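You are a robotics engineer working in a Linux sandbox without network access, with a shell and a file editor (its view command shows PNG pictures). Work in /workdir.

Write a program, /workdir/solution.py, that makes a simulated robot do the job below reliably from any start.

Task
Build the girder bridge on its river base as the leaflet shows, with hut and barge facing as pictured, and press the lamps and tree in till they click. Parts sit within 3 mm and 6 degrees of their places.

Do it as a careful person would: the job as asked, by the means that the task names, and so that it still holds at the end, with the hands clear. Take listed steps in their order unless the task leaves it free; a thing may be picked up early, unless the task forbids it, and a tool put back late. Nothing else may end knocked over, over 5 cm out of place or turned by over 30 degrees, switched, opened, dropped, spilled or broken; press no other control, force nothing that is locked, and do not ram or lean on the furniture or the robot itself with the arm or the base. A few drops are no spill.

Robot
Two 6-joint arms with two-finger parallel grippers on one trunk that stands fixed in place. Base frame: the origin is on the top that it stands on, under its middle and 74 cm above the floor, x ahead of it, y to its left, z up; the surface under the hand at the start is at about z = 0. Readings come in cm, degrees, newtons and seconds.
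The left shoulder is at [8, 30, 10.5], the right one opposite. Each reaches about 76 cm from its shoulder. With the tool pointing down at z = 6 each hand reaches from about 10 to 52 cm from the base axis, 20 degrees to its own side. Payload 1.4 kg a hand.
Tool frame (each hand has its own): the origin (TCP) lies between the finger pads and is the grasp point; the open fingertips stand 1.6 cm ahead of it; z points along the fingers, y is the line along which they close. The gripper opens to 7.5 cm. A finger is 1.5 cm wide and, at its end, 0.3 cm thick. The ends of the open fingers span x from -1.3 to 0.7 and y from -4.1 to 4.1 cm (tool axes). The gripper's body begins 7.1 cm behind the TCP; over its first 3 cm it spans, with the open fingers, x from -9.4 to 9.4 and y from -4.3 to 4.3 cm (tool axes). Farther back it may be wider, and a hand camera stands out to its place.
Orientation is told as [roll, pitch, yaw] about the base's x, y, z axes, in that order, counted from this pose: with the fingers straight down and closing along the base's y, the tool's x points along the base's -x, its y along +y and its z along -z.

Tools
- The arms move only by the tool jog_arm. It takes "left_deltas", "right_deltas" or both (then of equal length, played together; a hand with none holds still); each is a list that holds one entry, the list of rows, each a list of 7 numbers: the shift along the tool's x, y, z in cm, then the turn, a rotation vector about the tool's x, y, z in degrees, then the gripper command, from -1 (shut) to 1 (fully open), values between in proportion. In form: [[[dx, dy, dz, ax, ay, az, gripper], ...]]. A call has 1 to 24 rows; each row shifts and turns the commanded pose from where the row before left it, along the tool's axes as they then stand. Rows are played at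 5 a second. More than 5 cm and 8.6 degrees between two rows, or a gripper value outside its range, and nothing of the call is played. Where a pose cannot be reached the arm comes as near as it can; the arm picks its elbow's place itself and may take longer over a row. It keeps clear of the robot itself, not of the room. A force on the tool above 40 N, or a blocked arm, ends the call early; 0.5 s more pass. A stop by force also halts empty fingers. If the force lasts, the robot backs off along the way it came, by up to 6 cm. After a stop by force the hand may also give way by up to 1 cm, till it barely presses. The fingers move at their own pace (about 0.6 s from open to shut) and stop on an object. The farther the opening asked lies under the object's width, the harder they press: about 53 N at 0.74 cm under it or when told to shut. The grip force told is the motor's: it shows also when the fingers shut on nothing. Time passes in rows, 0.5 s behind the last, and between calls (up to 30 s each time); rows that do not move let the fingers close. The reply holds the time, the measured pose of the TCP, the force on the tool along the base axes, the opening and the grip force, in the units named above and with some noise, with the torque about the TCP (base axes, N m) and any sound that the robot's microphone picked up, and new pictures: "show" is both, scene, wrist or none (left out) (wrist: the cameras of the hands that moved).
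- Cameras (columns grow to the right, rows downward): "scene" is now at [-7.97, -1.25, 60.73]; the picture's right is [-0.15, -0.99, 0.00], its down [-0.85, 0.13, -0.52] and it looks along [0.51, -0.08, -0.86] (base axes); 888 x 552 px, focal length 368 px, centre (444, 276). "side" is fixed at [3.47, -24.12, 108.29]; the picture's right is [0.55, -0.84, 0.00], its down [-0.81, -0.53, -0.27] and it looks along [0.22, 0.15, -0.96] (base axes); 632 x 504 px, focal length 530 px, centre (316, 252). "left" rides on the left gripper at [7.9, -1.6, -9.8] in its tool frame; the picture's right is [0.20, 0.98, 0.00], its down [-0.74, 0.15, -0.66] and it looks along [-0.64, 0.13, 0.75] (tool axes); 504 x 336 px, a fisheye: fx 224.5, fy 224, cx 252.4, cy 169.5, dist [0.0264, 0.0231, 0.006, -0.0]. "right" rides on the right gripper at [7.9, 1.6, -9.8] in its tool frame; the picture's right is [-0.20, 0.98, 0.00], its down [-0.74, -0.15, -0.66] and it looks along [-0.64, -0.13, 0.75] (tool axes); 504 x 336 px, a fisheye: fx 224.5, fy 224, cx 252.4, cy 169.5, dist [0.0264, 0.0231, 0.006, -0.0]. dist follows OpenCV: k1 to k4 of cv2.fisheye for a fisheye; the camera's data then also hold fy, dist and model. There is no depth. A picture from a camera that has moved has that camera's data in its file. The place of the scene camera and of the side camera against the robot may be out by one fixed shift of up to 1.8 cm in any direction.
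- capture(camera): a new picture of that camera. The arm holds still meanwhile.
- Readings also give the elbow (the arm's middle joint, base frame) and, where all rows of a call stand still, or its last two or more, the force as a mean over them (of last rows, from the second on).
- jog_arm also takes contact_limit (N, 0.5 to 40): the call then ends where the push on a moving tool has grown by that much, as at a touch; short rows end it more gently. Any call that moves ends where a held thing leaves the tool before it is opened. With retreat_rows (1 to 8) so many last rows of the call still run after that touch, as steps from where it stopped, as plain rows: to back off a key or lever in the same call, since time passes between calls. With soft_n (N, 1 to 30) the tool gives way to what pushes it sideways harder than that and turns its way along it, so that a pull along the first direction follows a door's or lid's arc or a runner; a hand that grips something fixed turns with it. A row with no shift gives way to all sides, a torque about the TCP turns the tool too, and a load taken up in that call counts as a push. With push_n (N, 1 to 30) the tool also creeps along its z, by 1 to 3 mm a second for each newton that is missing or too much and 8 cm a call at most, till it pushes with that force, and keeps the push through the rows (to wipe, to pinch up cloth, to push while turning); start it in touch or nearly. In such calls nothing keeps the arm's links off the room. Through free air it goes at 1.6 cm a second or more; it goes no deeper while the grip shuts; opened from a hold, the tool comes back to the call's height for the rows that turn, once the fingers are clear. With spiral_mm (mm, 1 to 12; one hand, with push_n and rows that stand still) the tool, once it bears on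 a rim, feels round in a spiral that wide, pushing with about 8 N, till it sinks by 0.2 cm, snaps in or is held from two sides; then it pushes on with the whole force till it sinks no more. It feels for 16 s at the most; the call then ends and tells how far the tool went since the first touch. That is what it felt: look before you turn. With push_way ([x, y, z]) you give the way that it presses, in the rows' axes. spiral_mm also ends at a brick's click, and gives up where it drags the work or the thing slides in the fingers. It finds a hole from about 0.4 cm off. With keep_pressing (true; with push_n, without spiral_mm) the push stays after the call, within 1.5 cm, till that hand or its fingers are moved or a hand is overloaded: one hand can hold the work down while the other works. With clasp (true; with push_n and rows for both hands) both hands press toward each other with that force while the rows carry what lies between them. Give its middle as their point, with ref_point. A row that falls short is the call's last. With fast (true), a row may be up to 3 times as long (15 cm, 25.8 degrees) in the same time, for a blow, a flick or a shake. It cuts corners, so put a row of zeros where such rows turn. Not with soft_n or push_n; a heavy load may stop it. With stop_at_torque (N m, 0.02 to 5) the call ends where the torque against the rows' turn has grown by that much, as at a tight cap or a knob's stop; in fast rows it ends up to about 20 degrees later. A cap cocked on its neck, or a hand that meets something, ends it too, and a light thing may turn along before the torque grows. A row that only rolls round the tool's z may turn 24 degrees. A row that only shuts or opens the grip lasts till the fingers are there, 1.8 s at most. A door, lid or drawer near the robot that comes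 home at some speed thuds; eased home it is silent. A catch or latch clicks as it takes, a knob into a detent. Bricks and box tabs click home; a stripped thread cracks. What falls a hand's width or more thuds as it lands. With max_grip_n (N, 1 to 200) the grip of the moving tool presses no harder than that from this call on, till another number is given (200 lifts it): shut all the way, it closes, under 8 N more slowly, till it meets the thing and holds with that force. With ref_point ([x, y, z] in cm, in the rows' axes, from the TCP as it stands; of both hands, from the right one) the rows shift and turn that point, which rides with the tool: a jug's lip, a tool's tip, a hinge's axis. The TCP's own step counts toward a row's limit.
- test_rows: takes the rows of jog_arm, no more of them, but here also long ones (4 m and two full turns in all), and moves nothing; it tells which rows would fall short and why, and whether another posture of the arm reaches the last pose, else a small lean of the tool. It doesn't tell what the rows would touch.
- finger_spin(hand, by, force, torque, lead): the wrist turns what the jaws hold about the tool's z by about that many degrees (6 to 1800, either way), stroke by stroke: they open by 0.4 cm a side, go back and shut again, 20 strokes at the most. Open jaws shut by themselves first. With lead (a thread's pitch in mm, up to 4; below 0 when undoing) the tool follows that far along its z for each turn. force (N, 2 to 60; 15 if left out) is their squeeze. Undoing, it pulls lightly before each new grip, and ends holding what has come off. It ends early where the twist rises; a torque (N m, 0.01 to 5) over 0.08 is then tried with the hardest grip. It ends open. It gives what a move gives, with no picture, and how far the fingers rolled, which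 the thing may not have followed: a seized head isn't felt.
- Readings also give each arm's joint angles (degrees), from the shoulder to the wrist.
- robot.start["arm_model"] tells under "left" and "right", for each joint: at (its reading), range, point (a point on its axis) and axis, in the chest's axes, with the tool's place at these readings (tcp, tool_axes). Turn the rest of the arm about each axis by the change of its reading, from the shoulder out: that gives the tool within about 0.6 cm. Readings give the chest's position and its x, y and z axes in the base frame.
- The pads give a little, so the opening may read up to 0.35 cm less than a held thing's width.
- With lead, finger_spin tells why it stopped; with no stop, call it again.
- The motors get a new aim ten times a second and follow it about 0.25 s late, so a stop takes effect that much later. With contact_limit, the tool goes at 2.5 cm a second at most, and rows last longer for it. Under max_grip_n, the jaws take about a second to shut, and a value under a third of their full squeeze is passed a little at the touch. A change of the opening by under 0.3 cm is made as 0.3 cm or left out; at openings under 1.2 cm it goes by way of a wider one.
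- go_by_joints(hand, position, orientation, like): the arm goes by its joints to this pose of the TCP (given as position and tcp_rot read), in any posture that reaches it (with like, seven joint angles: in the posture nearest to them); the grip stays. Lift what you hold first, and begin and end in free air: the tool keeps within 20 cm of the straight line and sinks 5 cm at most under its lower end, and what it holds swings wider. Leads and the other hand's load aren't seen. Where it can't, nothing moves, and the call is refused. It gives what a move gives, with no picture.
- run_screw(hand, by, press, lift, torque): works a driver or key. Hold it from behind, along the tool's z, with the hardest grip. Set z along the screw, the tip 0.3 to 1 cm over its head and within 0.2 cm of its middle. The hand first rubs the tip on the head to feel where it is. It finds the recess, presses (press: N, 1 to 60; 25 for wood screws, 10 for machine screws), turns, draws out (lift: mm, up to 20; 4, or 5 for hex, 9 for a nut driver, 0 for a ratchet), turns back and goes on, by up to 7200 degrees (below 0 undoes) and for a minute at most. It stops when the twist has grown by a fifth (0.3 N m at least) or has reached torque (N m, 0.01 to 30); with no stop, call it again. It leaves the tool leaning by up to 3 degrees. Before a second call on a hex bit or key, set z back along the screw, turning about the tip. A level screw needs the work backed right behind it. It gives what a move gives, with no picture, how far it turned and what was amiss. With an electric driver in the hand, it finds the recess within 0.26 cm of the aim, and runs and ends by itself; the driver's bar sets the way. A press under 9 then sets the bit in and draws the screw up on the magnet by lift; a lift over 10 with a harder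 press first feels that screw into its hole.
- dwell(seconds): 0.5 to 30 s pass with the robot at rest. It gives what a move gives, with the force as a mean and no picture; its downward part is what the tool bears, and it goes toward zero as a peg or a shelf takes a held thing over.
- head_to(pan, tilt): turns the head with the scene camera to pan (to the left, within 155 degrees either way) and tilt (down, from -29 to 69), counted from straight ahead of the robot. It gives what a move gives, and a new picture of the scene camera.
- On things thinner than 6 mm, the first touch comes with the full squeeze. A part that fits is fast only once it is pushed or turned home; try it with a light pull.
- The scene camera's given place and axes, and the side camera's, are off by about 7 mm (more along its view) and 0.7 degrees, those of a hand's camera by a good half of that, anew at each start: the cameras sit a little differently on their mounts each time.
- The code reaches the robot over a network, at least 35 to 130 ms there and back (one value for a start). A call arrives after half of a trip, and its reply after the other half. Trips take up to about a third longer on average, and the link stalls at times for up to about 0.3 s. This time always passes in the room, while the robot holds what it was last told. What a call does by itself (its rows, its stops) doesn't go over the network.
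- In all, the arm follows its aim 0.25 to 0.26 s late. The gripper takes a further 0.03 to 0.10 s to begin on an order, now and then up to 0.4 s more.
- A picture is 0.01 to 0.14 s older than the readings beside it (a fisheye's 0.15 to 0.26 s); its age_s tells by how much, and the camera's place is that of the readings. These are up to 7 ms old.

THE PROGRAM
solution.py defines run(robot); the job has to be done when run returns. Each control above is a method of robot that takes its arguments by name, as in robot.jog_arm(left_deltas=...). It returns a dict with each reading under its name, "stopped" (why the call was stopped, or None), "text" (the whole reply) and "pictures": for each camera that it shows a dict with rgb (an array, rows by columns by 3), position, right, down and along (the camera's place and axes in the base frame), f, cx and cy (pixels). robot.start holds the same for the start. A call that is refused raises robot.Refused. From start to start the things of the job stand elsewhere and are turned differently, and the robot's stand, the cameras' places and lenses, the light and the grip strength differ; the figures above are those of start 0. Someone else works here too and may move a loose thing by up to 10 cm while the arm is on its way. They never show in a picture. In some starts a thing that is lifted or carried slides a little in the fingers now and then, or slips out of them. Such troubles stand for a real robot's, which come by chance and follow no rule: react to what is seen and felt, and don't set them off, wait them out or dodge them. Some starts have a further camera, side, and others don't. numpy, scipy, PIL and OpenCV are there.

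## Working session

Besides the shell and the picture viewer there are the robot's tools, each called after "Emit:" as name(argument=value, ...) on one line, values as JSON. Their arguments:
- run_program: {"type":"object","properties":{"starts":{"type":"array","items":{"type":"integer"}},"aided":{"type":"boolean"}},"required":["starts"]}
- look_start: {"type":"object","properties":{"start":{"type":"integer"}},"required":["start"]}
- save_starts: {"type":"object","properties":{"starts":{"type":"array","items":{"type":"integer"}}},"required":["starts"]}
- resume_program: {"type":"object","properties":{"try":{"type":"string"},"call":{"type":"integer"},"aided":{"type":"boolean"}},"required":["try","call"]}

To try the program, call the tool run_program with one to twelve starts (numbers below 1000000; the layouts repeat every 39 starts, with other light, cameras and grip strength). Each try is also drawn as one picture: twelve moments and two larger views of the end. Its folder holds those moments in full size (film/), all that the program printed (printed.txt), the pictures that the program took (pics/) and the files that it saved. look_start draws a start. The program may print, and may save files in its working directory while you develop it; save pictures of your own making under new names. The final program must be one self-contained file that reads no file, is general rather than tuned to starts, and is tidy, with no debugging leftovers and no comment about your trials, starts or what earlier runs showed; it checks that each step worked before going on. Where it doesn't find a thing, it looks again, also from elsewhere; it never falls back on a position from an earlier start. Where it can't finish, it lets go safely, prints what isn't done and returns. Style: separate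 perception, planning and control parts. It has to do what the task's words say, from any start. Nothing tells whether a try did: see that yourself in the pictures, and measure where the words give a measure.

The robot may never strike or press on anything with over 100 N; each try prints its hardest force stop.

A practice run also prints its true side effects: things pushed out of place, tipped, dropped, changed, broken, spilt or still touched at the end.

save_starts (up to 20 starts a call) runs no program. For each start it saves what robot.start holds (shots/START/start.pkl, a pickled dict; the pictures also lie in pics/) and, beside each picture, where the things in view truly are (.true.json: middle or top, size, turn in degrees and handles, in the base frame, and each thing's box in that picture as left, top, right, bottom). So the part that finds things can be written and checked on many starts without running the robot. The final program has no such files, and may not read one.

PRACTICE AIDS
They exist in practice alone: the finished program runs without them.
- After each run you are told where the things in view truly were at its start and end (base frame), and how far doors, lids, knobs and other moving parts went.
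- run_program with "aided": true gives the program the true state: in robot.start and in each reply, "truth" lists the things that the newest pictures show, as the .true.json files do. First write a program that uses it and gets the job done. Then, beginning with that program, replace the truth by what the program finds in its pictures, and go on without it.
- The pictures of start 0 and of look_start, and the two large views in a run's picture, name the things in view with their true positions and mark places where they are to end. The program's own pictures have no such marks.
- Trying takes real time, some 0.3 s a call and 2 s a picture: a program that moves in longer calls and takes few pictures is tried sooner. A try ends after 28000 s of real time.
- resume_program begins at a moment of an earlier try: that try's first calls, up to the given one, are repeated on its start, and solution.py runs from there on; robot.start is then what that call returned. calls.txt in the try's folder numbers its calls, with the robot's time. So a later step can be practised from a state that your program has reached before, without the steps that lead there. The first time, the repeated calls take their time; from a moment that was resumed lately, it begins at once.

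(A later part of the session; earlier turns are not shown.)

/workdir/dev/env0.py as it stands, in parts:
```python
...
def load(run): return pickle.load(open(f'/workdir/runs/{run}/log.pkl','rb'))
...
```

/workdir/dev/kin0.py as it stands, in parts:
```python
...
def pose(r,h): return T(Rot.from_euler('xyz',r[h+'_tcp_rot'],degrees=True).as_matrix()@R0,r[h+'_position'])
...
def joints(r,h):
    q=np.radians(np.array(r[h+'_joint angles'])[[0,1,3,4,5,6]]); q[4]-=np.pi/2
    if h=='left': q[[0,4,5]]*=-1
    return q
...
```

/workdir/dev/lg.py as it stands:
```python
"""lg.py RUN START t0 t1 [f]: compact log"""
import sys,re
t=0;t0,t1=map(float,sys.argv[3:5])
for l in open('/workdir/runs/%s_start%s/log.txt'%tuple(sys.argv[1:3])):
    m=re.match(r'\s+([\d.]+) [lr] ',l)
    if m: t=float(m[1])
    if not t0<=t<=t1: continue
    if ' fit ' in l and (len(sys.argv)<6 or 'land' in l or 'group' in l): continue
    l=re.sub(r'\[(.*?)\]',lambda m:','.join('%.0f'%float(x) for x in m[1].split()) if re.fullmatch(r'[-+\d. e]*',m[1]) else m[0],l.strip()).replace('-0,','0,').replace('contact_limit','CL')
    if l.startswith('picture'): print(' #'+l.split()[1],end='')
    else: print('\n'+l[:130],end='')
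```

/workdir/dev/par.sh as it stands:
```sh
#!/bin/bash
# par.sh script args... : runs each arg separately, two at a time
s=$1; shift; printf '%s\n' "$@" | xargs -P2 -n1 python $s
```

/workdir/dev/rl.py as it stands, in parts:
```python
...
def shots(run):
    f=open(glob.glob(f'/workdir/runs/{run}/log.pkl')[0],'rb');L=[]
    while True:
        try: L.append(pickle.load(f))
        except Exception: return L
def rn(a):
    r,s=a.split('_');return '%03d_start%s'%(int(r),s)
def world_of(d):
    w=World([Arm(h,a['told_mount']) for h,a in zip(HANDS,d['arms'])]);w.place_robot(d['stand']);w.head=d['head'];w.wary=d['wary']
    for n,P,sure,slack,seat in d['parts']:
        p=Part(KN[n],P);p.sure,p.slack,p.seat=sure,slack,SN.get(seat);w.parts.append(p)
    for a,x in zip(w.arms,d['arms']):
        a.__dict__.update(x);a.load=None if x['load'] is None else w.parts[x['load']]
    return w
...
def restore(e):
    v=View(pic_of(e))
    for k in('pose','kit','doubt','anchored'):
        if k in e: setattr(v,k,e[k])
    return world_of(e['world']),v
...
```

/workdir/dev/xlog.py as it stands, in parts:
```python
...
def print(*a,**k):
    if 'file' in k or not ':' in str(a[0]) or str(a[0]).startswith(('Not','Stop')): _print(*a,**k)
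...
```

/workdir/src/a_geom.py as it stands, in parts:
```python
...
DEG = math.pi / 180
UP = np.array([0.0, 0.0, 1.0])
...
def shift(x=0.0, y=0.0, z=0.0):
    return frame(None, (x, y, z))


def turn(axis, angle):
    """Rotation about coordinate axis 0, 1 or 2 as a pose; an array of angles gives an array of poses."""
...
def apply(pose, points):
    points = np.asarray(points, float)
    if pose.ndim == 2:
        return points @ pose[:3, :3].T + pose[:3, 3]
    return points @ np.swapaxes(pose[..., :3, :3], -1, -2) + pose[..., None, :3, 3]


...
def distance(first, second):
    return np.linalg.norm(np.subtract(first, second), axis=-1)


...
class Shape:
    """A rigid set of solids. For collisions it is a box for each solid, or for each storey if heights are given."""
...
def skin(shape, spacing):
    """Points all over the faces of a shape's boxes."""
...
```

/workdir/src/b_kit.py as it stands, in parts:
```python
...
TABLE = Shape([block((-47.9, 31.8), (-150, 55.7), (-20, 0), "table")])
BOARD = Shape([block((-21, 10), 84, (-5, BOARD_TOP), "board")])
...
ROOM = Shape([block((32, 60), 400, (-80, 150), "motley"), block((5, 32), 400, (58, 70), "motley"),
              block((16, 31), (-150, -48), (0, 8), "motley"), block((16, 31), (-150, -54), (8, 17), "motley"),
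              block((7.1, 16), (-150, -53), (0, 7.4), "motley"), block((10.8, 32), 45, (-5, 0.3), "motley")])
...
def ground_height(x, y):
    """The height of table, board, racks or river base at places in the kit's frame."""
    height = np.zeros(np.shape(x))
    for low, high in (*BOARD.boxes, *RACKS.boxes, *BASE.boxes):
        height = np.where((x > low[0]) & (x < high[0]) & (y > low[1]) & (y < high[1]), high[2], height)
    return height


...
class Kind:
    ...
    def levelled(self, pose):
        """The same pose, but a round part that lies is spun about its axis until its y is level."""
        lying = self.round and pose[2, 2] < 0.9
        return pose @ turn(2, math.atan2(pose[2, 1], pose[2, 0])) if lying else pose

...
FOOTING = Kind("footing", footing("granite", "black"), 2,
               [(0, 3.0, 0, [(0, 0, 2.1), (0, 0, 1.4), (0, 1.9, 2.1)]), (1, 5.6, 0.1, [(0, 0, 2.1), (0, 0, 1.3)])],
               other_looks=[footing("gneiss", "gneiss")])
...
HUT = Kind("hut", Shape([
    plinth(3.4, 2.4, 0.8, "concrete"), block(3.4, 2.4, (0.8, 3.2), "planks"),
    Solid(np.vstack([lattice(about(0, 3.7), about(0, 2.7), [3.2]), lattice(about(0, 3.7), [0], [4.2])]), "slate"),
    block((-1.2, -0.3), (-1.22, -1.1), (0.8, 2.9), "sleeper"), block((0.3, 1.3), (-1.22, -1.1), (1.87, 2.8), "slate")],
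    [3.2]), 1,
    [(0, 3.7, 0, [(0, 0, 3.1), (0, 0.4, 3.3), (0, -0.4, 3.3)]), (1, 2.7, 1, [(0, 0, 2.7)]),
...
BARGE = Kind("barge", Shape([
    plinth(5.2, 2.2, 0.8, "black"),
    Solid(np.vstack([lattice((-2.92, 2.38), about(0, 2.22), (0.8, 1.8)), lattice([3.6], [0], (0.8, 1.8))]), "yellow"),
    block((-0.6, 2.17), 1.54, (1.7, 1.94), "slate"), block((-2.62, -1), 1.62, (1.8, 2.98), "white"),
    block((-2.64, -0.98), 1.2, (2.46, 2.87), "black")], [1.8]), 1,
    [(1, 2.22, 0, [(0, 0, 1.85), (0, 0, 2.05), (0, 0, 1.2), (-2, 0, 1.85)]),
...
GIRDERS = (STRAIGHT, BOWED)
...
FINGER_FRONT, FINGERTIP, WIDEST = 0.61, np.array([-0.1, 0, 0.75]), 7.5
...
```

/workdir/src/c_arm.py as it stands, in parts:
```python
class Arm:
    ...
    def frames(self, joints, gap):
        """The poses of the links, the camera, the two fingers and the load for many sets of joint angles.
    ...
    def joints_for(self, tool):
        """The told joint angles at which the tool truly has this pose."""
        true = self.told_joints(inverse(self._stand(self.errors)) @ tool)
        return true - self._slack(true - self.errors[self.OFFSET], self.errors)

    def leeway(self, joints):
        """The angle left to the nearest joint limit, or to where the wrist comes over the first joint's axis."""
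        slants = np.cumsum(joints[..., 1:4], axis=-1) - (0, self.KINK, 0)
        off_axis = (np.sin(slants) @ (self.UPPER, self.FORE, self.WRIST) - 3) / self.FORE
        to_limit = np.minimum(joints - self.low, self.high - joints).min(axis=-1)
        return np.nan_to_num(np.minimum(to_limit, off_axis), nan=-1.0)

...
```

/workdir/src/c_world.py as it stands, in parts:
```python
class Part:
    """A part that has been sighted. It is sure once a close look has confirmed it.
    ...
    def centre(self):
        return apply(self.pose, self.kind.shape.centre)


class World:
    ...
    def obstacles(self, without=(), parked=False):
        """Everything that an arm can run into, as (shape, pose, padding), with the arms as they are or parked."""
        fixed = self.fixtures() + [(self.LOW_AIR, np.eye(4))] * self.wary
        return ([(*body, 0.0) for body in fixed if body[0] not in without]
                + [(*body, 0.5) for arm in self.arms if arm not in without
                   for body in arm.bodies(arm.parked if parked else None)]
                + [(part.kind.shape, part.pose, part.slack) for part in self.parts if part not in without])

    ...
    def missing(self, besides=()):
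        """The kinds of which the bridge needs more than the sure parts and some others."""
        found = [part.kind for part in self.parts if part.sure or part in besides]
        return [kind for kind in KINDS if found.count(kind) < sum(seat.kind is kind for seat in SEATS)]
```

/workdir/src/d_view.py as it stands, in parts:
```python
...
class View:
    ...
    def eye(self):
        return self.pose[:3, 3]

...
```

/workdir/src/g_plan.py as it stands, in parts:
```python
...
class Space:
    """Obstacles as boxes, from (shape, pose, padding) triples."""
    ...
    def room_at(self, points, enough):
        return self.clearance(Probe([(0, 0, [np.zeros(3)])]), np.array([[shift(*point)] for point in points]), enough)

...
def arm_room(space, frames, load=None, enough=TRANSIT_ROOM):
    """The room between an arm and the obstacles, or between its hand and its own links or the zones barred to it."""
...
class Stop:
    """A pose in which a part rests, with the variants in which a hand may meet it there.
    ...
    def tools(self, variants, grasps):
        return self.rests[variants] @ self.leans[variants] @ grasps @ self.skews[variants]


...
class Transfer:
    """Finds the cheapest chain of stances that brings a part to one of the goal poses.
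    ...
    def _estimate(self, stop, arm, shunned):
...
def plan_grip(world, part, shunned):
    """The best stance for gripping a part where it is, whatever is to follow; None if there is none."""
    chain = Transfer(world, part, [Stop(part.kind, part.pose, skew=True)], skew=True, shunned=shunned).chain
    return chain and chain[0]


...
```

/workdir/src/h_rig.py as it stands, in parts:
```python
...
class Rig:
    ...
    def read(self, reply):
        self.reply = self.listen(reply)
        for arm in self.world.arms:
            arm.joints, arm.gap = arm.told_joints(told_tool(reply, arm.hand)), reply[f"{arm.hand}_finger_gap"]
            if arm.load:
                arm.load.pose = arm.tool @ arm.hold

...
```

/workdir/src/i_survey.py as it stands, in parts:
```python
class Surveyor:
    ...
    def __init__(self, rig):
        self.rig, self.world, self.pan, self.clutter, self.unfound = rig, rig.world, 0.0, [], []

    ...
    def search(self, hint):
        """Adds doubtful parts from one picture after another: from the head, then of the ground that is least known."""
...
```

```bash
cd /workdir/dev; sed -n 262,273p ../runs/021_start274/log.txt | grep picture; cat > t109.py <<'E'
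from rl import *
import time
S=shots(rn('21_274'))
log=open('/workdir/runs/021_start274/log.txt').read().split('\n')
n=[int(l.split()[1]) for l in log[:281] if l.strip().startswith('picture')][-1]
w,v=restore(S[n]);w.wary=False
p=[p for p in w.parts if p.kind is FOOTING and p.seat is None][0];p.sure=True;p.slack=.3
print(n,p.centre,math.degrees(math.atan2(p.pose[1,0],p.pose[0,0])))
seat=SN['right footing']
T=Transfer(w,p,[Stop(p.kind,p.pose,skew=True)],skew=True)
st=T.stops[0];print('grip',T.cost,np.isfinite(st.costs).sum(),st.examined.sum())
arm=w.arms[1]
st=Stop(p.kind,p.pose,skew=True);c=T._estimate(st,arm,())
vi,gi=np.nonzero(np.isfinite(c));tools=st.tools(vi,T.grasps[gi]);print(len(vi))
names={id(s):k for k,s in globals().items() if isinstance(s,Shape)}
obs=w.obstacles([arm,p],parked=True)
for k in np.argsort(c[vi,gi])[:14]:
    t=tools[k];j=arm.joints_for(t[None]);fr=arm.frames(j,T.widths[gi[k]]+st.spares[vi[k]])
    r=[(round(float(arm_room(Space([o]),fr,None,1.0)[0]),2),names.get(id(o[0]))) for o in obs]
    print('c%.1f'%c[vi[k],gi[k]],'t%.0f'%math.degrees(math.acos(-t[2,2])),T.widths[gi[k]],'lee',(arm.leeway(j)/DEG).round(),sorted(r,key=lambda x:x[0])[:2],[round(float(arm_room(Space([(Shape([s]),np.eye(4),0)]),fr,None,3.0)[0]),1) for s in ROOM.solids])
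E
python t109.py; python rl.py 21_274:$(sed -n 262,273p ../runs/021_start274/log.txt | grep picture | tail -1 | awk '{print $2}')p,$(sed -n 170,176p ../runs/021_start274/log.txt | grep picture | tail -1 | awk '{print $2}')p,$(sed -n 186,191p ../runs/021_start274/log.txt | grep picture | tail -1 | awk '{print $2}')p
```

```text
    picture 36 None cpu 73
    picture 37 right cpu 74
39 [ 22.29  -45.108   1.338] -95.66858249873987
grip inf 0 184
184
c1.2 t30 3.0 lee [16.] [(-1.07, 'ROOM'), (1.0, 'BASE')] [3.0, 3.0, -1.1, 3.0, 3.0, 3.0]
c1.3 t35 3.0 lee [20.] [(-1.54, 'ROOM'), (0.35, 'TABLE')] [3.0, 3.0, -1.5, 3.0, 3.0, 3.0]
c1.3 t35 3.0 lee [19.] [(-1.42, 'ROOM'), (1.0, 'BASE')] [3.0, 3.0, -1.4, 3.0, 3.0, 3.0]
c1.7 t35 3.0 lee [30.] [(-1.12, 'ROOM'), (1.0, 'BASE')] [3.0, 3.0, -1.1, 3.0, 3.0, 3.0]
c1.8 t40 3.0 lee [33.] [(-1.49, 'ROOM'), (0.34, 'TABLE')] [3.0, 3.0, -1.5, 3.0, 3.0, 3.0]
c1.8 t40 3.0 lee [32.] [(-1.38, 'ROOM'), (1.0, 'BASE')] [3.0, 3.0, -1.4, 3.0, 3.0, 3.0]
c2.2 t40 3.0 lee [21.] [(-1.57, 'ROOM'), (1.0, 'BASE')] [3.0, 3.0, -1.6, 3.0, 3.0, 3.0]
c2.2 t40 3.0 lee [40.] [(-1.08, 'ROOM'), (1.0, 'BASE')] [3.0, 3.0, -1.1, 3.0, 3.0, 3.0]
c2.9 t50 3.0 lee [51.] [(-1.46, 'ROOM'), (-0.32, 'BOARD')] [3.0, 3.0, -1.5, 3.0, 3.0, 3.0]
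c2.9 t50 3.0 lee [50.] [(-1.42, 'ROOM'), (0.38, 'BOARD')] [3.0, 3.0, -1.4, 3.0, 3.0, 3.0]
c2.9 t35 3.0 lee [2.] [(-1.61, 'ROOM'), (1.0, 'BASE')] [2.9, 3.0, -1.6, 3.0, 3.0, 3.0]
c3.2 t50 3.0 lee [43.] [(-1.61, 'ROOM'), (0.38, 'BOARD')] [3.0, 3.0, -1.6, 3.0, 3.0, 3.0]
c3.2 t50 3.0 lee [57.] [(-1.0, 'ROOM'), (0.31, 'BOARD')] [3.0, 3.0, -1.0, 3.0, 3.0, 3.0]
c3.4 t55 3.0 lee [58.] [(-1.47, 'ROOM'), (-1.44, 'BOARD')] [3.0, 3.0, -1.5, 3.0, 3.0, 3.0]
```

View /workdir/v/a.png

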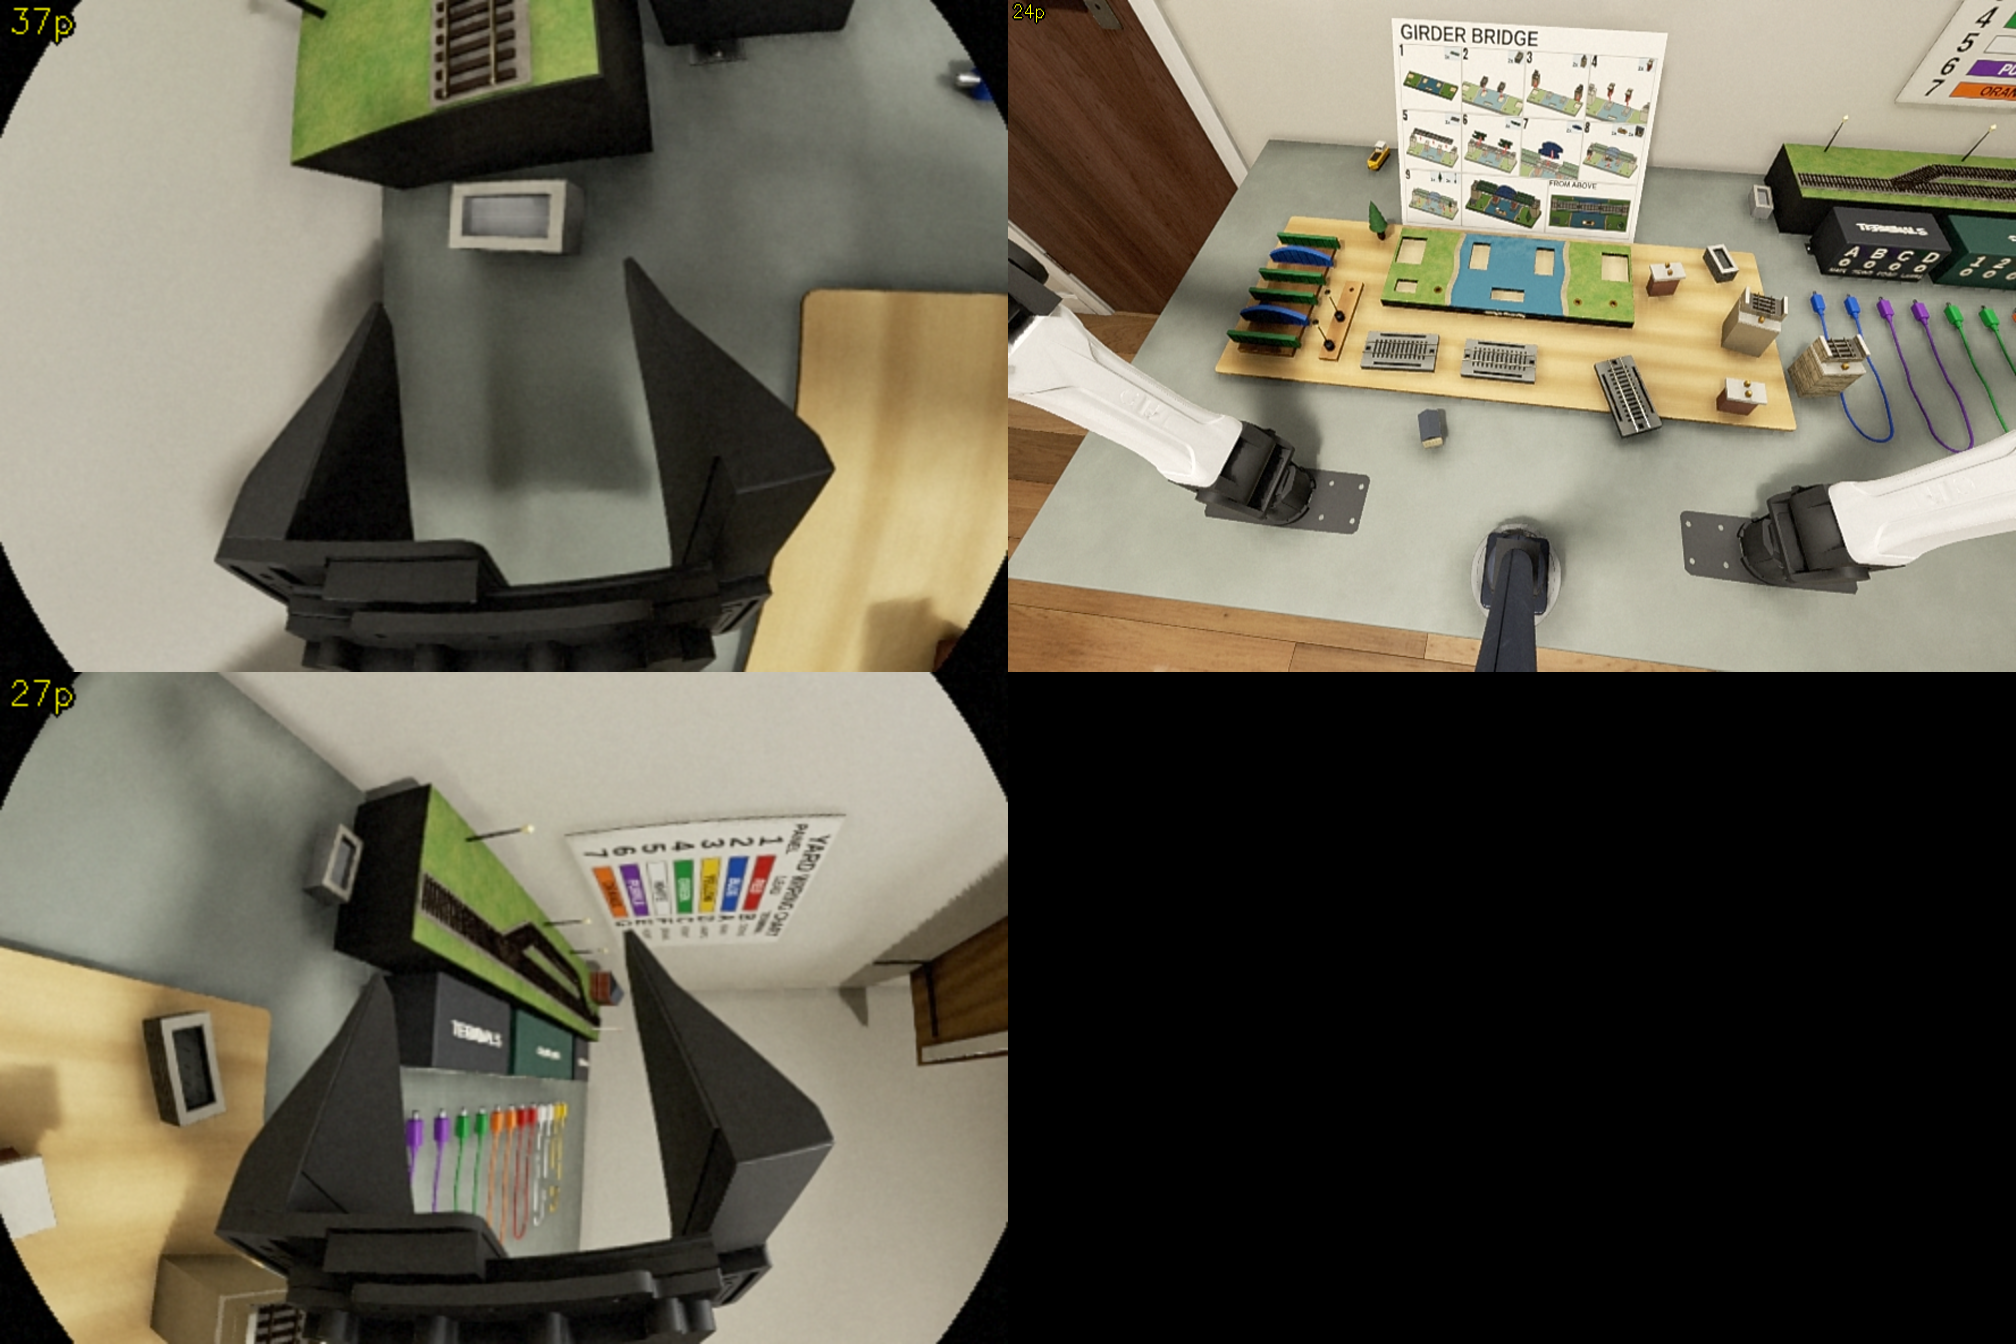

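```bash
cd /workdir/dev; cat > t110.py <<'E'
import re,glob,numpy as np
n=0
for f in sorted(glob.glob('/workdir/runs/01[45678]_*/log.txt')+glob.glob('/workdir/runs/02*/log.txt')):
    n+=1;B=open(f).read().split('\nPLAN');out=[]
    for b in B[1:]:
        h=b.split('\n')[0];c=np.array(re.search(r'\[(.*?)\]',h)[1].split(),float);k=h.split('[')[0].split()[-1]
        if 'is not where it was' in b:
            a=re.findall(r'-> [a-z ]*?%s \[(.*?)\] t(\d+) trust (0.[5-9])'%k,b)
            if a:
                d=np.array(a[-1][0].split(),float)
                if np.linalg.norm(d-c)>2: out.append((k,c[:2].round().tolist(),d[:2].round().tolist(),h.split('t=')[1]))
    for m in re.finditer(r'AUDIT ([a-z ]+) \[(.*?)\].*?\n(.*?)(?=\nPLAN)',open(f).read(),re.S):
        c=np.array(m[2].split(),float);a=re.findall(r'-> %s \[(.*?)\] t(\d+) trust (0.[5-9])'%m[1],m[3])
        if a and all(np.linalg.norm(np.array(x[0].split(),float)-c)>2 for x in a): out.append(('A',m[1],c[:2].round().tolist(),a[-1][0]))
    if out: print(f.split('/')[3],out)
print(n)
E
python t110.py | tr -d "'" | cut -c1-170; grep -n -A8 "^def footing" ../src/b_kit.py; sed -n 1,25p pm.py | cut -c1-200; grep -n "FINGER_SECTIONS =" -A3 ../src/*.py
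```

```text
014_start142 [(A, pier, [6.0, -27.0],   3.  -23.1   3.2)]
014_start145 [(girder, [-6.0, 31.0], [3.0, 31.0], 1476), (A, deck, [-14.0, -20.0], -14.9 -14.1   1.7), (A, lamp, [-11.0, 25.0], -10.2  21.4   1.8)]
015_start160 [(hut, [-32.0, 8.0], [-34.0, 1.0], 1272)]
015_start175 [(deck, [-28.0, -30.0], [-29.0, -22.0], 536), (deck, [-28.0, -23.0], [-28.0, -24.0], 772)]
015_start179 [(deck, [-26.0, 30.0], [-32.0, 38.0], 542)]
015_start182 [(A, abutment, [-15.0, -16.0], -14.  -25.6   5.2)]
016_start176 [(footing, [-5.0, -38.0], [2.0, -38.0], 203)]
016_start187 [(footing, [-11.0, -27.0], [-12.0, -32.0], 192)]
016_start192 [(abutment, [-8.0, -35.0], [-11.0, -31.0], 809)]
017_start194 [(A, abutment, [-13.0, -19.0], -17.1 -18.    3.1)]
018_start241 [(footing, [-4.0, -35.0], [-5.0, -25.0], 344)]
018_start243 [(A, footing, [-39.0, -26.0], -10.1 -35.2   2.2), (A, deck, [-22.0, -31.0], -26.8 -27.9   1.1)]
018_start254 [(barge, [16.0, 35.0], [16.0, 30.0], 1100)]
018_start266 [(hut, [-11.0, 21.0], [-16.0, 16.0], 1066)]
020_start278 [(barge, [22.0, 33.0], [26.0, 41.0], 1168)]
021_start274 [(footing, [15.0, -40.0], [22.0, -45.0], 195)]
021_start281 [(footing, [3.0, -31.0], [-14.0, 14.0], 234)]
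021_start283 [(abutment, [-6.0, -50.0], [-36.0, 7.0], 375)]
021_start285 [(footing, [-17.0, -27.0], [-16.0, -22.0], 173)]
021_start304 [(A, deck, [-33.0, 25.0], -37.3  17.    0.6)]
021_start306 [(abutment, [22.0, -27.0], [24.0, -33.0], 621)]
70
86:def footing(paint, inside):
87-    return Shape([plinth(3, 5.6, 2.6, paint, "concrete", [block(1.9, 4.3, (1.8, 2.603), inside, paint)])])
88-
89-
90-def plate(heights, paint):
91-    outline = [(-5.2, SOCKET), (5.2, SOCKET), *zip(np.linspace(-5.2, 5.2, len(heights)), heights)]
92-    return Shape([plinth(7, 0.4, SOCKET, paint), Solid([(x, y, z) for x, z in outline for y in (-0.35, 0.35)], paint)])
93-
94-
# parametric models for measuring
PAINTS = dict(wall=((190,183,170),(170,163,150)), table=((150,155,142),(60,60,55)), board=((220,180,110),(70,45,20)),
 grass=((125,155,65),(40,55,20)), water=((65,130,155),(30,50,60)), sand=((195,170,125),(70,60,40)), black=((45,43,42),(14,12,10)), plywood=((205,180,135),(70,60,40)),
 brass=((220,170,50),(130,80,15)), ring=((150,110,30),(100,70,15)), beech=((190,130,75),(80,40,18)), concrete=((205,197,185),(105,95,78)), granite=((115,110,100),(48,42,32)),
 stone=((190,165,120),(95,75,45)), ballast=((135,125,112),(60,55,45)), sleeper=((58,42,35),(20,14,10)), rail=((200,190,165),(70,55,35)), brick=((170,100,80),(62,25,15)),
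 steel=((135,130,122),(25,22,18)), green=((62,120,65),(12,42,16)), blue=((50,90,170),(8,20,60)), slate=((85,85,95),(22,20,20)), planks=((215,195,140),(125,100,55)),
 yellow=((225,175,35),(140,85,8)), white=((230,225,215),(140,130,115)), fir=((75,125,60),(14,36,12)), bark=((90,50,30),(35,15,8)), glass=((200,180,110),(130,110,60)),
 paper=((235,230,220),(215,210,200)), finger=((52,50,48),(26,24,22)), shell=((230,225,220),(190,185,180)), plate=((85,83,82),(30,30,30)))
PAINT={n:i for i,n in enumerate(PAINTS)}
COLOURS=np.array(list(PAINTS.values()),np.float32)
D=dict(base=dict(top=2.65,L=40,W=15,ax=2.8,ay=17.3,al=5.68,aw=4.48,fy=5.5,fl=5.68,fw=3.08,hx=-4.5,hy=16.5,hl=3.48,hw=2.48,bx=-4.5,bl=5.28,bw=2.28,dep=.72,hdep=.72,bdep=.72,lx=-4.8,ly=11.2,tx=-4.5,ty=-
def m_base(top,L,W,ax,ay,al,aw,fy,fl,fw,hx,hy,hl,hw,bx,bl,bw,dep,hdep,bdep,lx,ly,tx,ty,rr,hr,bz,ch):
    def so(x,y,a,b,d): return Solid(np.vstack([lattice(about(x,a),about(y,b),[top-d]),lattice(about(x,a+ch),about(y,b+ch),[top+.003])]),'black','plywood')
    S=[block(W,(9,L/2),(bz,top),'black','grass',[so(ax,ay,al,aw,dep),so(hx,hy,hw,hl,hdep)]),block(W,(-L/2,-9),(bz,top),'black','grass',[so(ax,-ay,al,aw,dep)]),
       block(W,18,(bz,top),'black','water',[so(ax,fy,fl,fw,dep),so(ax,-fy,fl,fw,dep),so(bx,0,bw,bl,bdep)])]
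    for at in((lx,ly),(lx,-ly),(tx,ty)): S+=[lathe([(rr,top-.1),(rr,top+.01)],'ring',at),lathe([(hr,top-.1),(hr,top+.02)],'black',at)]
    sh=Shape(S)
    sh.keep=~np.all(np.abs(np.abs(sh.edges[:,:,1])-9)<1e-6,axis=1)|(np.abs(sh.edges[:,0,1]-sh.edges[:,1,1])>1)
    sh.edges,sh.edge_normals=sh.edges[sh.keep],sh.edge_normals[sh.keep]
    return sh
D['board']=dict(x0=-21,x1=10,y0=-42,y1=42,z=.93)
def m_board(x0,x1,y0,y1,z): return Shape([block((x0,x1),(y0,y1),(0,z),'board')])
TABLE=Shape([block((-60,32),(-150,55),(-2,0),'table')])
def model(n,**k): return globals()['m_'+n](**{**D[n],**k})
def finger0(s,gap):
../src/b_kit.py:252:FINGER_SECTIONS = np.array([(1.55, -0.45, 0.01, 0.27), (0.5, -1.46, 0.01, 0.48), (-1, -2.83, 0.08, 0.73),
../src/b_kit.py-253-                            (-2.1, -3.82, 0.15, 1.17), (-3.2, -4.92, 0.22, 1.64), (-4.3, -7.6, 0.6, 2.3),
../src/b_kit.py-254-                            (-4.7, -9.4, 0.7, 2.45), (-7, -9.4, 0.7, 2.45)])
../src/b_kit.py-255-FINGER_FRONT, FINGERTIP, WIDEST = 0.61, np.array([-0.1, 0, 0.75]), 7.5
```

```bash
cd /workdir/dev; cat > t111.py <<'E'
from rl import *
import time,sys
G=Stop.__init__.__globals__
def make(skews):
    def init(self, kind, pose, cost=0.0, spare=1.4, skew=False):
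        sk=skews if skew and not kind.round else [(0,0,0)]
        variants = [(kind.levelled(pose) @ twin, np.eye(4),
                     shift(*FINGERTIP) @ turn(0, roll * DEG) @ turn(2, spin * DEG) @ shift(*-FINGERTIP),
                     cost + 0.3 * abs(roll) + 0.2 * abs(spin), spare + more)
                    for twin in kind.symmetries for roll, spin,more in sk]
        self.rests, self.leans, self.skews, self.extra, self.spares = (np.array(column) for column in zip(*variants))
        self.costs = self.examined = None
        self.stances = {}
    return init
P=itertools.product
OLD=[(r,s,1.2*bool(r or s)) for r,s in P((0,-11,11),(0,-20,20))]
SETS={'old':OLD,'r11':OLD+[(r,0,0) for r in (-11,11)],'r22':OLD+[(r,0,0.2) for r in (-22,22)],'r22s':OLD+[(r,s,0.2+abs(s)/20) for r,s in P((-22,22),(0,-20,20))],'r33':OLD+[(r,s,0.2+abs(s)/20) for r,s in P((0,-22,22,-33,33),(0,-20,20,-35,35))]}
def trial(w,p):
    out=[]
    for k,s in SETS.items():
        Stop.__init__=make(s);t=time.process_time();st=plan_grip(w,p,[])
        if st: return k,time.process_time()-t
    return 'none',time.process_time()-t
if __name__=='__main__':
    S=shots(rn('21_274'));w,v=restore(S[39]);w.wary=False
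    p=[p for p in w.parts if p.kind is FOOTING and p.seat is None][0];p.sure=True;p.slack=.3
    if sys.argv[1]=='0': print('case',trial(w,p))
    rng=np.random.default_rng(int(sys.argv[1]));tot=0;res=[]
    runs=sorted(glob.glob('/workdir/runs/018_*')+glob.glob('/workdir/runs/02[01]_*'))[int(sys.argv[1])::2]
    for d in runs:
        f=open(d+'/log.pkl','rb')
        for i in range(60):
            w=world_of(pickle.load(f)['world'])
            if w.parts and not w.missing(): break
        else: continue
        w.wary=False;parts=[p for p in w.parts if p.sure]
        for a in w.arms: a.joints=a.parked
        for p in parts:
            if p.kind in GIRDERS or p.kind.round or p.pose[2,2]<.9: continue
            for _ in range(5):
                for _ in range(30):
                    a=rng.uniform(0,7);c=p.centre[:2]+rng.uniform(4,10)*np.array([math.cos(a),math.sin(a)])
                    Q=shift(*c)@turn(2,math.atan2(p.pose[1,0],p.pose[0,0]));pts=apply(Q,skin(p.kind.shape,1.0));h=ground_height(*pts.T[:2])
                    w.parts=parts
                    if np.ptp(h)==0 and h[0]<1 and pts[:,0].min()>-47 and pts[:,1].max()<55 and Space(w.obstacles([p,TABLE,BOARD])).room_at(pts+h[0]*UP,2).min()>.5: break
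                else: continue
                tot+=1;q=Part(p.kind,shift(z=h[0])@Q);q.sure=True;q.slack=.3
                w.parts=[q]+([o for o in parts if o.kind in GIRDERS] if p.kind not in (HUT,BARGE) else [])
                room=Space(w.obstacles([q,TABLE,BOARD])).room_at(pts+h[0]*UP,8).min();r=[distance(c,(a.stand@a.foot)[:2,3]) for a in w.arms]
                if room>7 and 17<min(r)<55: continue
                k,t=trial(w,q)
                if k!='old': print(d[-3:],p.kind.name,c.round(),'room %.1f r%.0f'%(room,min(r)),k,'%.1f'%t,flush=True)
                res.append(k)
    print(tot,{k:res.count(k) for k in set(res)})
E
time timeout 500 ./par.sh t111.py 0 1 | tail -70
```

```text
241 deck [-25.  14.] room 3.4 r17 none 2.1
case ('r22', 0.12015570600000003)
243 deck [-12.   2.] room 1.2 r33 none 2.1
241 deck [-27.  26.] room 1.2 r11 none 2.4
243 deck [-11.   2.] room 0.8 r34 none 2.0
241 deck [-25.  31.] room 2.5 r13 none 2.2
254 deck [-11.   2.] room 1.1 r37 none 2.1
262 barge [25. 28.] room 2.5 r65 r22s 0.1
262 barge [23. 29.] room 3.0 r63 r22 0.1
258 deck [-11.   3.] room 0.7 r37 none 2.1
258 deck [-11.   5.] room 0.8 r35 none 1.9
275 hut [-29.   1.] room 0.8 r10 r22s 0.7
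261 hut [17. 25.] room 0.9 r57 r22 0.1
279 deck [-11.  -1.] room 0.5 r38 none 2.0
266 deck [-11.   0.] room 0.7 r39 none 1.9
279 footing [-28. -31.] room 0.6 r8 r33 0.7
266 deck [-11.   5.] room 0.9 r35 none 1.8
291 deck [-25. -14.] room 4.4 r12 none 2.1
291 deck [-25.  -8.] room 4.3 r13 none 2.0
290 deck [-11.  -5.] room 1.0 r20 none 1.7
291 deck [-28. -14.] room 1.2 r9 none 2.5
290 deck [-11.  -1.] room 0.6 r19 none 1.7
292 barge [21. 35.] room 7.7 r69 r33 0.2
292 barge [23. 30.] room 5.7 r68 none 0.2
292 barge [21. 37.] room 7.7 r70 none 0.1
296 deck [-11.   3.] room 0.8 r24 none 1.7
308 deck [ 19. -30.] room 1.4 r57 none 0.8
308 deck [ 18. -31.] room 3.2 r57 none 0.9
308 deck [ 20. -32.] room 4.2 r58 none 0.9
308 deck [ 23. -32.] room 3.3 r62 none 0.6
308 deck [ 21. -31.] room 3.2 r59 none 0.7
274 deck [-11.  -2.] room 0.6 r36 none 2.3
274 deck [-11.  -4.] room 0.9 r37 none 2.3
277 deck [-25.  14.] room 6.0 r28 none 2.6
277 deck [-24.  18.] room 4.0 r25 none 2.1
274 deck [-24.  17.] room 4.3 r13 none 2.4
274 deck [-25.  16.] room 3.9 r13 none 2.8
281 deck [-35.  -2.] room 1.1 r17 none 3.5
306 deck [-24.  -2.] room 6.2 r14 none 2.2
309 barge [19. 26.] room 0.5 r58 r22 0.2
281 deck [-38.  -2.] room 1.3 r18 none 3.2
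841 {'none': 16, 'r22s': 2, 'r22': 2, 'r33': 1, 'old': 531}
285 deck [-24. -24.] room 5.3 r16 none 2.8
870 {'none': 18, 'old': 583, 'r22': 1, 'r33': 1}
real	3m26.182s
user	6m13.741s
sys	0m1.317s
```

```bash
cd /workdir/dev; python lg.py 021 304 222 290 f | grep -v "^fit land" | cut -c1-90 | awk '{printf "%s | ", $0} END {print ""}' | fold -w 4000 | head -c 5000; grep -n -A22 "^def seat_offset" ../src/e_track.py
```

```text
 | 224.1 r 8 fast miss -1,1,-2 F 1,-1,1 gap 6.98 #21 | fit footing q0.59 n198/0.63 1,1,-1,1,-1,1 | fit footing q0.59 n198/0.63 1,1,-1,1,-1,1 | 226.1 r 4 miss 1,0,2 F 0,-1,2 gap 6.98 #22 | fit footing q0.56 n224/0.58 0,0,0,0,0,-0 | fit footing q0.56 n224/0.58 0,0,0,0,0,-0 | 227.5 r 1 miss 0,-1,-1 F 2,-1,0 gap 6.98 | 228.7 r 1 miss 0,0,0 F 3,-1,-0 gap 6.98 | 229.9 r 0 miss  F -1,0,-0 gap 5.54 | 233.1 r 11 CL miss 0,1,-0 F 0,0,-2 gap 5.54 #23 | fit footing q0.22 n216/0.24 0,0,0,0,0,0 | fit footing q0.54 n219/0.59 -1,0,0,0,0,-0 | fit footing q0.54 n219/0.59 -1,0,0,0,0,-0 | fit footing q0.54 n219/0.59 -1,0,0,0,0,-0 | fit footing q0.54 n219/0.59 -1,0,0,0,0,-0 | fit footing q0.54 n219/0.59 -1,0,0,0,0,-0 | 241.7 r 33 fast miss 13,8,-1 F 0,0,-1 gap 5.54 #24 | fit footing q0.56 n219/0.56 0,0,0,0,0,0 | fit footing q0.58 n220/0.59 -1,-1,0,-1,0,-0 | 244.6 r 8 miss -8,-6,-0 F 5,4,-0 gap 5.54 #25 | fit footing q0.52 n220/0.57 0,0,0,0,0,0 | fit footing q0.53 n220/0.58 -1,-1,0,-1,0,-0 | fit footing q0.54 n220/0.60 -1,0,0,-1,0,-0 | fit footing q0.54 n220/0.60 -1,0,0,-1,0,-0 | misfit 9,10,12 -9,-6,11 2,1,0 | 247.4 r 7 miss 1,-1,0 F 4,4,-0 gap 5.54 #26 | fit footing q0.54 n220/0.57 0,0,0,0,0,-0 | fit footing q0.55 n220/0.58 -1,-1,0,-1,0,-0 | misfit 1,12,12 -1,0,12 0,0,0 | 249.9 r 5 miss 3,1,-0 F 5,4,-0 gap 5.54 #27 | fit footing q0.57 n220/0.60 0,0,0,0,0,-0 | fit footing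 q0.57 n220/0.60 -1,0,0,-1,0,-0 | misfit 3,11,12 2,2,12 0,0,0 | 252.3 r 6 miss -1,-2,1 F 5,4,-0 gap 5.54 #28 | fit footing q0.54 n220/0.57 0,0,0,0,0,0 | fit footing q0.54 n220/0.57 -1,-1,0,-1,0,-0 | misfit 1,12,13 -1,-1,13 0,0,-0 | 254.7 r 5 miss 6,3,0 F 3,3,-1 gap 5.54 #29 | fit footing q0.57 n220/0.59 0,0,0,0,0,-0 | fit footing q0.57 n220/0.60 -1,0,0,-1,0,-0 | misfit 6,11,12 5,4,12 -1,-1,-0 | 257.1 r 6 miss 1,0,-1 F 4,4,-1 gap 5.54 #30 | fit footing q0.55 n220/0.58 0,0,0,0,0,0 | fit footing q0.55 n220/0.58 -1,-1,0,-1,0,-0 | misfit 1,11,11 1,1,11 0,0,-0 | 259.4 r 5 miss -8,-9,7 F 3,4,8 gap 5.54 #31 | fit footing q0.53 n220/0.57 0,0,0,0,0,0 | fit footing q0.53 n220/0.57 -1,0,0,0,0,-0 | misfit 11,7,9 -11,-9,8 2,1,0 | 261.7 r 4 CL miss 13,7,-5 F -6,-5,-3 gap 5.54 | 263.3 r 3 miss -8,-6,-1 F 1,1,-1 gap 5.54 #32 | fit footing q0.51 n220/0.57 0,0,0,0,0,-0 | fit footing q0.52 n220/0.58 -1,-1,0,-1,0,-0 | misfit 8,9,11 -8,-7,10 2,1,0 | 266.0 r 7 miss 3,2,2 F -3,-2,-2 gap 5.54 #33 | fit footing q0.57 n220/0.59 0,0,0,0,0,-0 | fit footing q0.57 n220/0.59 -1,-1,0,-1,0,-0 | misfit 3,14,14 2,3,14 -1,-1,-0 | 268.3 r 5 miss -2,-2,-2 F 4,3,-0 gap 5.54 #34 | fit footing q0.53 n220/0.57 0,0,0,0,0,0 | fit footing q0.53 n220/0.57 -1,-1,0,-1,0,-0 | misfit 3,9,10 -3,-1,10 1,0,-0 | 270.6 r 5 miss 5,2,-1 F 1,1,-1 gap 5.54 #35 | fit footing q0.56 n220/0.59 0,0,0,0,0,-0 | fit footing q0.57 n220/0.60 -1,0,0,-1,0,-0 | misfit 4,11,12 4,4,11 -1,-1,-0 | 273.1 r 6 miss -2,-2,2 F 1,1,-1 gap 5.54 #36 | fit footing q0.55 n220/0.57 0,0,0,0,0,0 | fit footing q0.55 n220/0.57 -1,0,0,-1,0,-0 | misfit 3,13,14 -3,-1,14 0,0,-0 | 275.4 r 5 miss 2,0,-0 F 3,2,-0 gap 5.54 #37 | fit footing q0.55 n220/0.58 0,0,0,0,0,-0 | fit footing q0.55 n220/0.58 -1,-1,0,-1,0,-0 | misfit 1,12,12 0,1,12 0,0,-0 | 277.9 r 6 miss -5,-6,8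 F 1,2,7 gap 5.54 #38 | fit footing q0.54 n220/0.58 0,0,0,0,0,-0 | fit footing q0.54 n220/0.58 -1,0,0,0,0,-0 | misfit 8,7,9 -8,-7,8 1,2,0 | 280.4 r 5 CL miss 13,7,-6 F -6,-4,-3 gap 5.54 | 282.4 r 5 miss -4,-3,-0 F 1,1,-1 gap 5.54 #39 | fit footing q0.53 n220/0.58 0,0,0,0,0,-0 | fit footing q0.54 n220/0.58 -1,-1,0,-1,0,-0 | misfit 4,9,10 -3,-4,10 0,1,0 | 285.1 r 7 miss 8,4,-0 F 1,1,-2 gap 5.54 #40 | fit footing q0.55 n220/0.58 0,0,0,0,0,-0 | fit footing q0.57 n218/0.60 -1,0,0,-1,0,-0 | misfit 5,10,11 5,4,10 -1,-1,-0 | 286.6 r 5 miss 4,3,3 F 5,3,-1 gap 5.54 NOTE right hand out of reach, approached as far as  | fit footing q0.54 n218/0.58 0,0,0,0,0,0 | fit footing q0.57 n220/0.60 -1,-1,0,-1,0,-1 | misfit 7,14,17 7,7,16 -2,-2,0 | 288.0 r 5 miss 2,0,5 F -7,-6,-4 gap 5.54 NOTE right hand out of reach, approached as far a
 | fit footing q0.53 n220/0.57 0,0,0,0,0,-0 | fit footing q0.58 n218/0.61 -1,0,0,-1,0,-0 | misfit 2,16,16 -2,-1,16 0,0,0 | 
173:def seat_offset(world, seat, pose, view):
174-    """How what carries a part in this pose, in a seat, slot or hole, lies against the plan in this view.
175-
176-    If the parts right under a seat don't show well, all that has been built so far serves instead.
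177-    """
178-    hosts = [world.seated(host) for host in seat.hosts] if seat else []
179-    ground = BASE if pose[1, 3] < BASE.high[1] else RACKS
180-    built = [BASE, *(part for part in world.parts if part.seat)]
181-    guess = view.kit @ pose
182-    doubt = carried(view.doubt, view.pose, guess) + doubt_of((0.08, 0.08, 0.03), (0.2, 0.2, 0.8))
183-    for things in (hosts, built) if hosts else ([ground],):
184-        members = [(thing, np.eye(4)) if thing is ground else (thing.kind.shape, thing.pose) for thing in things]
185-        carriers = Group([(shape, inverse(pose) @ place) for shape, place in members])
186-        fit = Fit(carriers, guess, doubt, [(view, world.bodies(things))], (1.5, 1, 1))
187-        if fit.support > 40 and fit.lit_quality > (0.26 if fit.support > 300 else 0.42):
188-            return fit.pose @ inverse(pose)
189-    return view.kit
190-
191-
192-def misfit(kind, pose, target):
193-    """How far a part's foot is beside its place, and how far its lowest and highest corner are above it."""
194-    foot = kind.shape.points[kind.shape.points[:, 2] < 0.01]
195-    offsets = apply(kind.nearest_twin(pose, target), foot) - apply(target, foot)
```

```bash
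cd /workdir/dev; cat > t112.py <<'E'
from rl import *
S=shots(rn('21_304'))
for n in (22,23,24,25,26,27,28,29,30,31,32,33,40,41,42):
    w=world_of(S[n]['world']);a=w.arms[1];print(n,(a.joints/DEG).round(1),(a.leeway(a.joints[None])/DEG).round(1))
import re
for f in sorted(glob.glob('/workdir/runs/018_*/log.txt')+glob.glob('/workdir/runs/02*/log.txt')):
    t=open(f).read();o=[]
    for h in 'lr':
        M=np.array([np.array(m.split(),float) for m in re.findall(r'\d '+h+r' \d+ (?:fast )?miss \[(.*?)\]',t)]);d=np.hypot(M[:,0],M[:,1]);o+=['%.1f/%.1f'%tuple(np.percentile(d,[50,95]))]
    print(f.split('/')[3][-3:],*o,t.count('out of reach,'),end=' | ')
E
python t112.py; grep -m3 "out of reach," ../runs/021_start304/log.txt | cut -c1-420; grep -n -A12 "def leeway" ../src/c_arm.py; grep -n "LIMITS" ../src/c_arm.py | head -3
```

```text
22 [ -9.2   2.1 121.9  53.5  -1.5 -58.6] [33.]
23 [ -8.6  -1.1 113.9  64.1  -0.8 -57.5] [22.4]
24 [ 38.   52.4  38.5  81.7  -1.9 -49.9] [4.8]
25 [ 38.3  51.5  44.9  82.6  -1.9 -49.9] [3.9]
26 [ 38.   52.6  42.3  82.2  -1.9 -50. ] [4.3]
27 [ 38.   53.2  41.3  82.   -2.  -49.9] [4.5]
28 [ 37.9  52.5  42.5  82.2  -1.9 -49.7] [4.3]
29 [ 37.9  53.5  40.5  81.9  -2.  -49.7] [4.6]
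30 [ 37.9  53.   41.9  82.2  -2.1 -49.7] [4.3]
31 [ 37.9  50.8  47.2  81.1  -1.9 -49.8] [5.4]
32 [ 38.   51.8  44.7  82.6  -2.2 -50. ] [3.9]
33 [ 38.2  53.   41.1  82.   -2.1 -49.6] [4.5]
40 [ 38.   54.1  39.4  81.7  -2.  -49.5] [4.8]
41 [ 38.   53.4  39.7  81.8  -2.2 -49.9] [4.7]
42 [ 38.   52.6  41.   82.2  -2.2 -50. ] [4.3]
237 1.3/2.6 1.6/4.8 0 | 241 1.3/2.9 1.2/3.3 0 | 243 1.2/2.8 1.1/4.9 0 | 245 1.3/3.3 1.4/3.4 0 | 254 1.3/2.9 1.3/3.0 0 | 256 1.2/2.9 1.4/4.2 0 | 258 0.9/2.7 1.0/3.0 0 | 259 1.5/3.3 1.4/3.2 0 | 261 1.3/3.7 1.6/3.3 0 | 262 1.1/3.0 1.6/5.4 0 | 266 1.4/3.6 1.6/3.4 0 | 272 1.5/3.5 1.4/3.1 0 | 273 1.7/3.7 1.7/3.9 0 | 275 1.2/3.4 1.5/4.3 0 | 278 1.0/2.2 1.0/3.3 0 | 279 1.0/2.6 1.1/2.5 0 | 286 1.0/2.3 1.4/3.0 0 | 287 1.4/3.3 1.2/2.9 0 | 290 1.1/2.2 1.6/2.9 0 | 291 1.1/3.2 1.1/2.6 0 | 292 1.1/2.3 1.2/3.7 0 | 296 1.1/2.9 1.0/3.3 0 | 303 1.1/2.3 0.9/3.2 0 | 308 1.2/3.2 1.2/2.7 0 | 274 0.9/2.6 1.3/3.2 0 | 277 1.4/3.2 1.4/3.2 0 | 281 1.3/3.4 1.3/3.3 0 | 283 0.9/2.5 1.2/3.3 0 | 285 1.3/2.9 1.2/3.1 0 | 288 1.2/2.8 1.3/3.5 0 | 289 1.3/3.8 1.2/3.6 0 | 294 1.5/3.3 1.3/2.9 0 | 304 1.2/3.4 1.7/9.2 11 | 306 0.9/2.5 1.3/3.2 0 | 307 1.2/3.3 1.2/3.3 1 | 309 1.2/3.5 1.1/3.0 0 |    286.6 r 5 miss [4.47 3.21 2.54] F [ 5.  3. -1.] gap 5.54 NOTE right hand out of reach, approached as far as the arm can: row 3 (row 3: joint 4 at its end (1 is at the shoulder); short by 0.3 cm and 1.0 degrees)
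   288.0 r 5 miss [2.16 0.48 4.95] F [-7. -6. -4.] gap 5.54 NOTE right hand out of reach, approached as far as the arm can: row 2 (row 2: joint 4 at its end (1 is at the shoulder); short by 0.3 cm and 1.0 degrees)
   299.0 r 5 miss [0.33 0.96 5.59] F [ 3.  2. -1.] gap 5.54 NOTE right hand out of reach, approached as far as the arm can: row 3 (row 3: joint 4 at its end (1 is at the shoulder); short by 0.3 cm and 1.0 degrees)
101:    def leeway(self, joints):
102-        """The angle left to the nearest joint limit, or to where the wrist comes over the first joint's axis."""
103-        slants = np.cumsum(joints[..., 1:4], axis=-1) - (0, self.KINK, 0)
104-        off_axis = (np.sin(slants) @ (self.UPPER, self.FORE, self.WRIST) - 3) / self.FORE
105-        to_limit = np.minimum(joints - self.low, self.high - joints).min(axis=-1)
106-        return np.nan_to_num(np.minimum(to_limit, off_axis), nan=-1.0)
107-
108-    def feasible(self, joints):
109-        """The nearest joint angles within the limits that leave the fingertips, or the load's foot, in place."""
110-        def place(angles):
111-            return apply(self.told_tool(angles), [self.hold[:3, 3] if self.load else FINGERTIP]).swapaxes(-1, -2)
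112-
113-        near = np.clip(joints, self.low, self.high)
```

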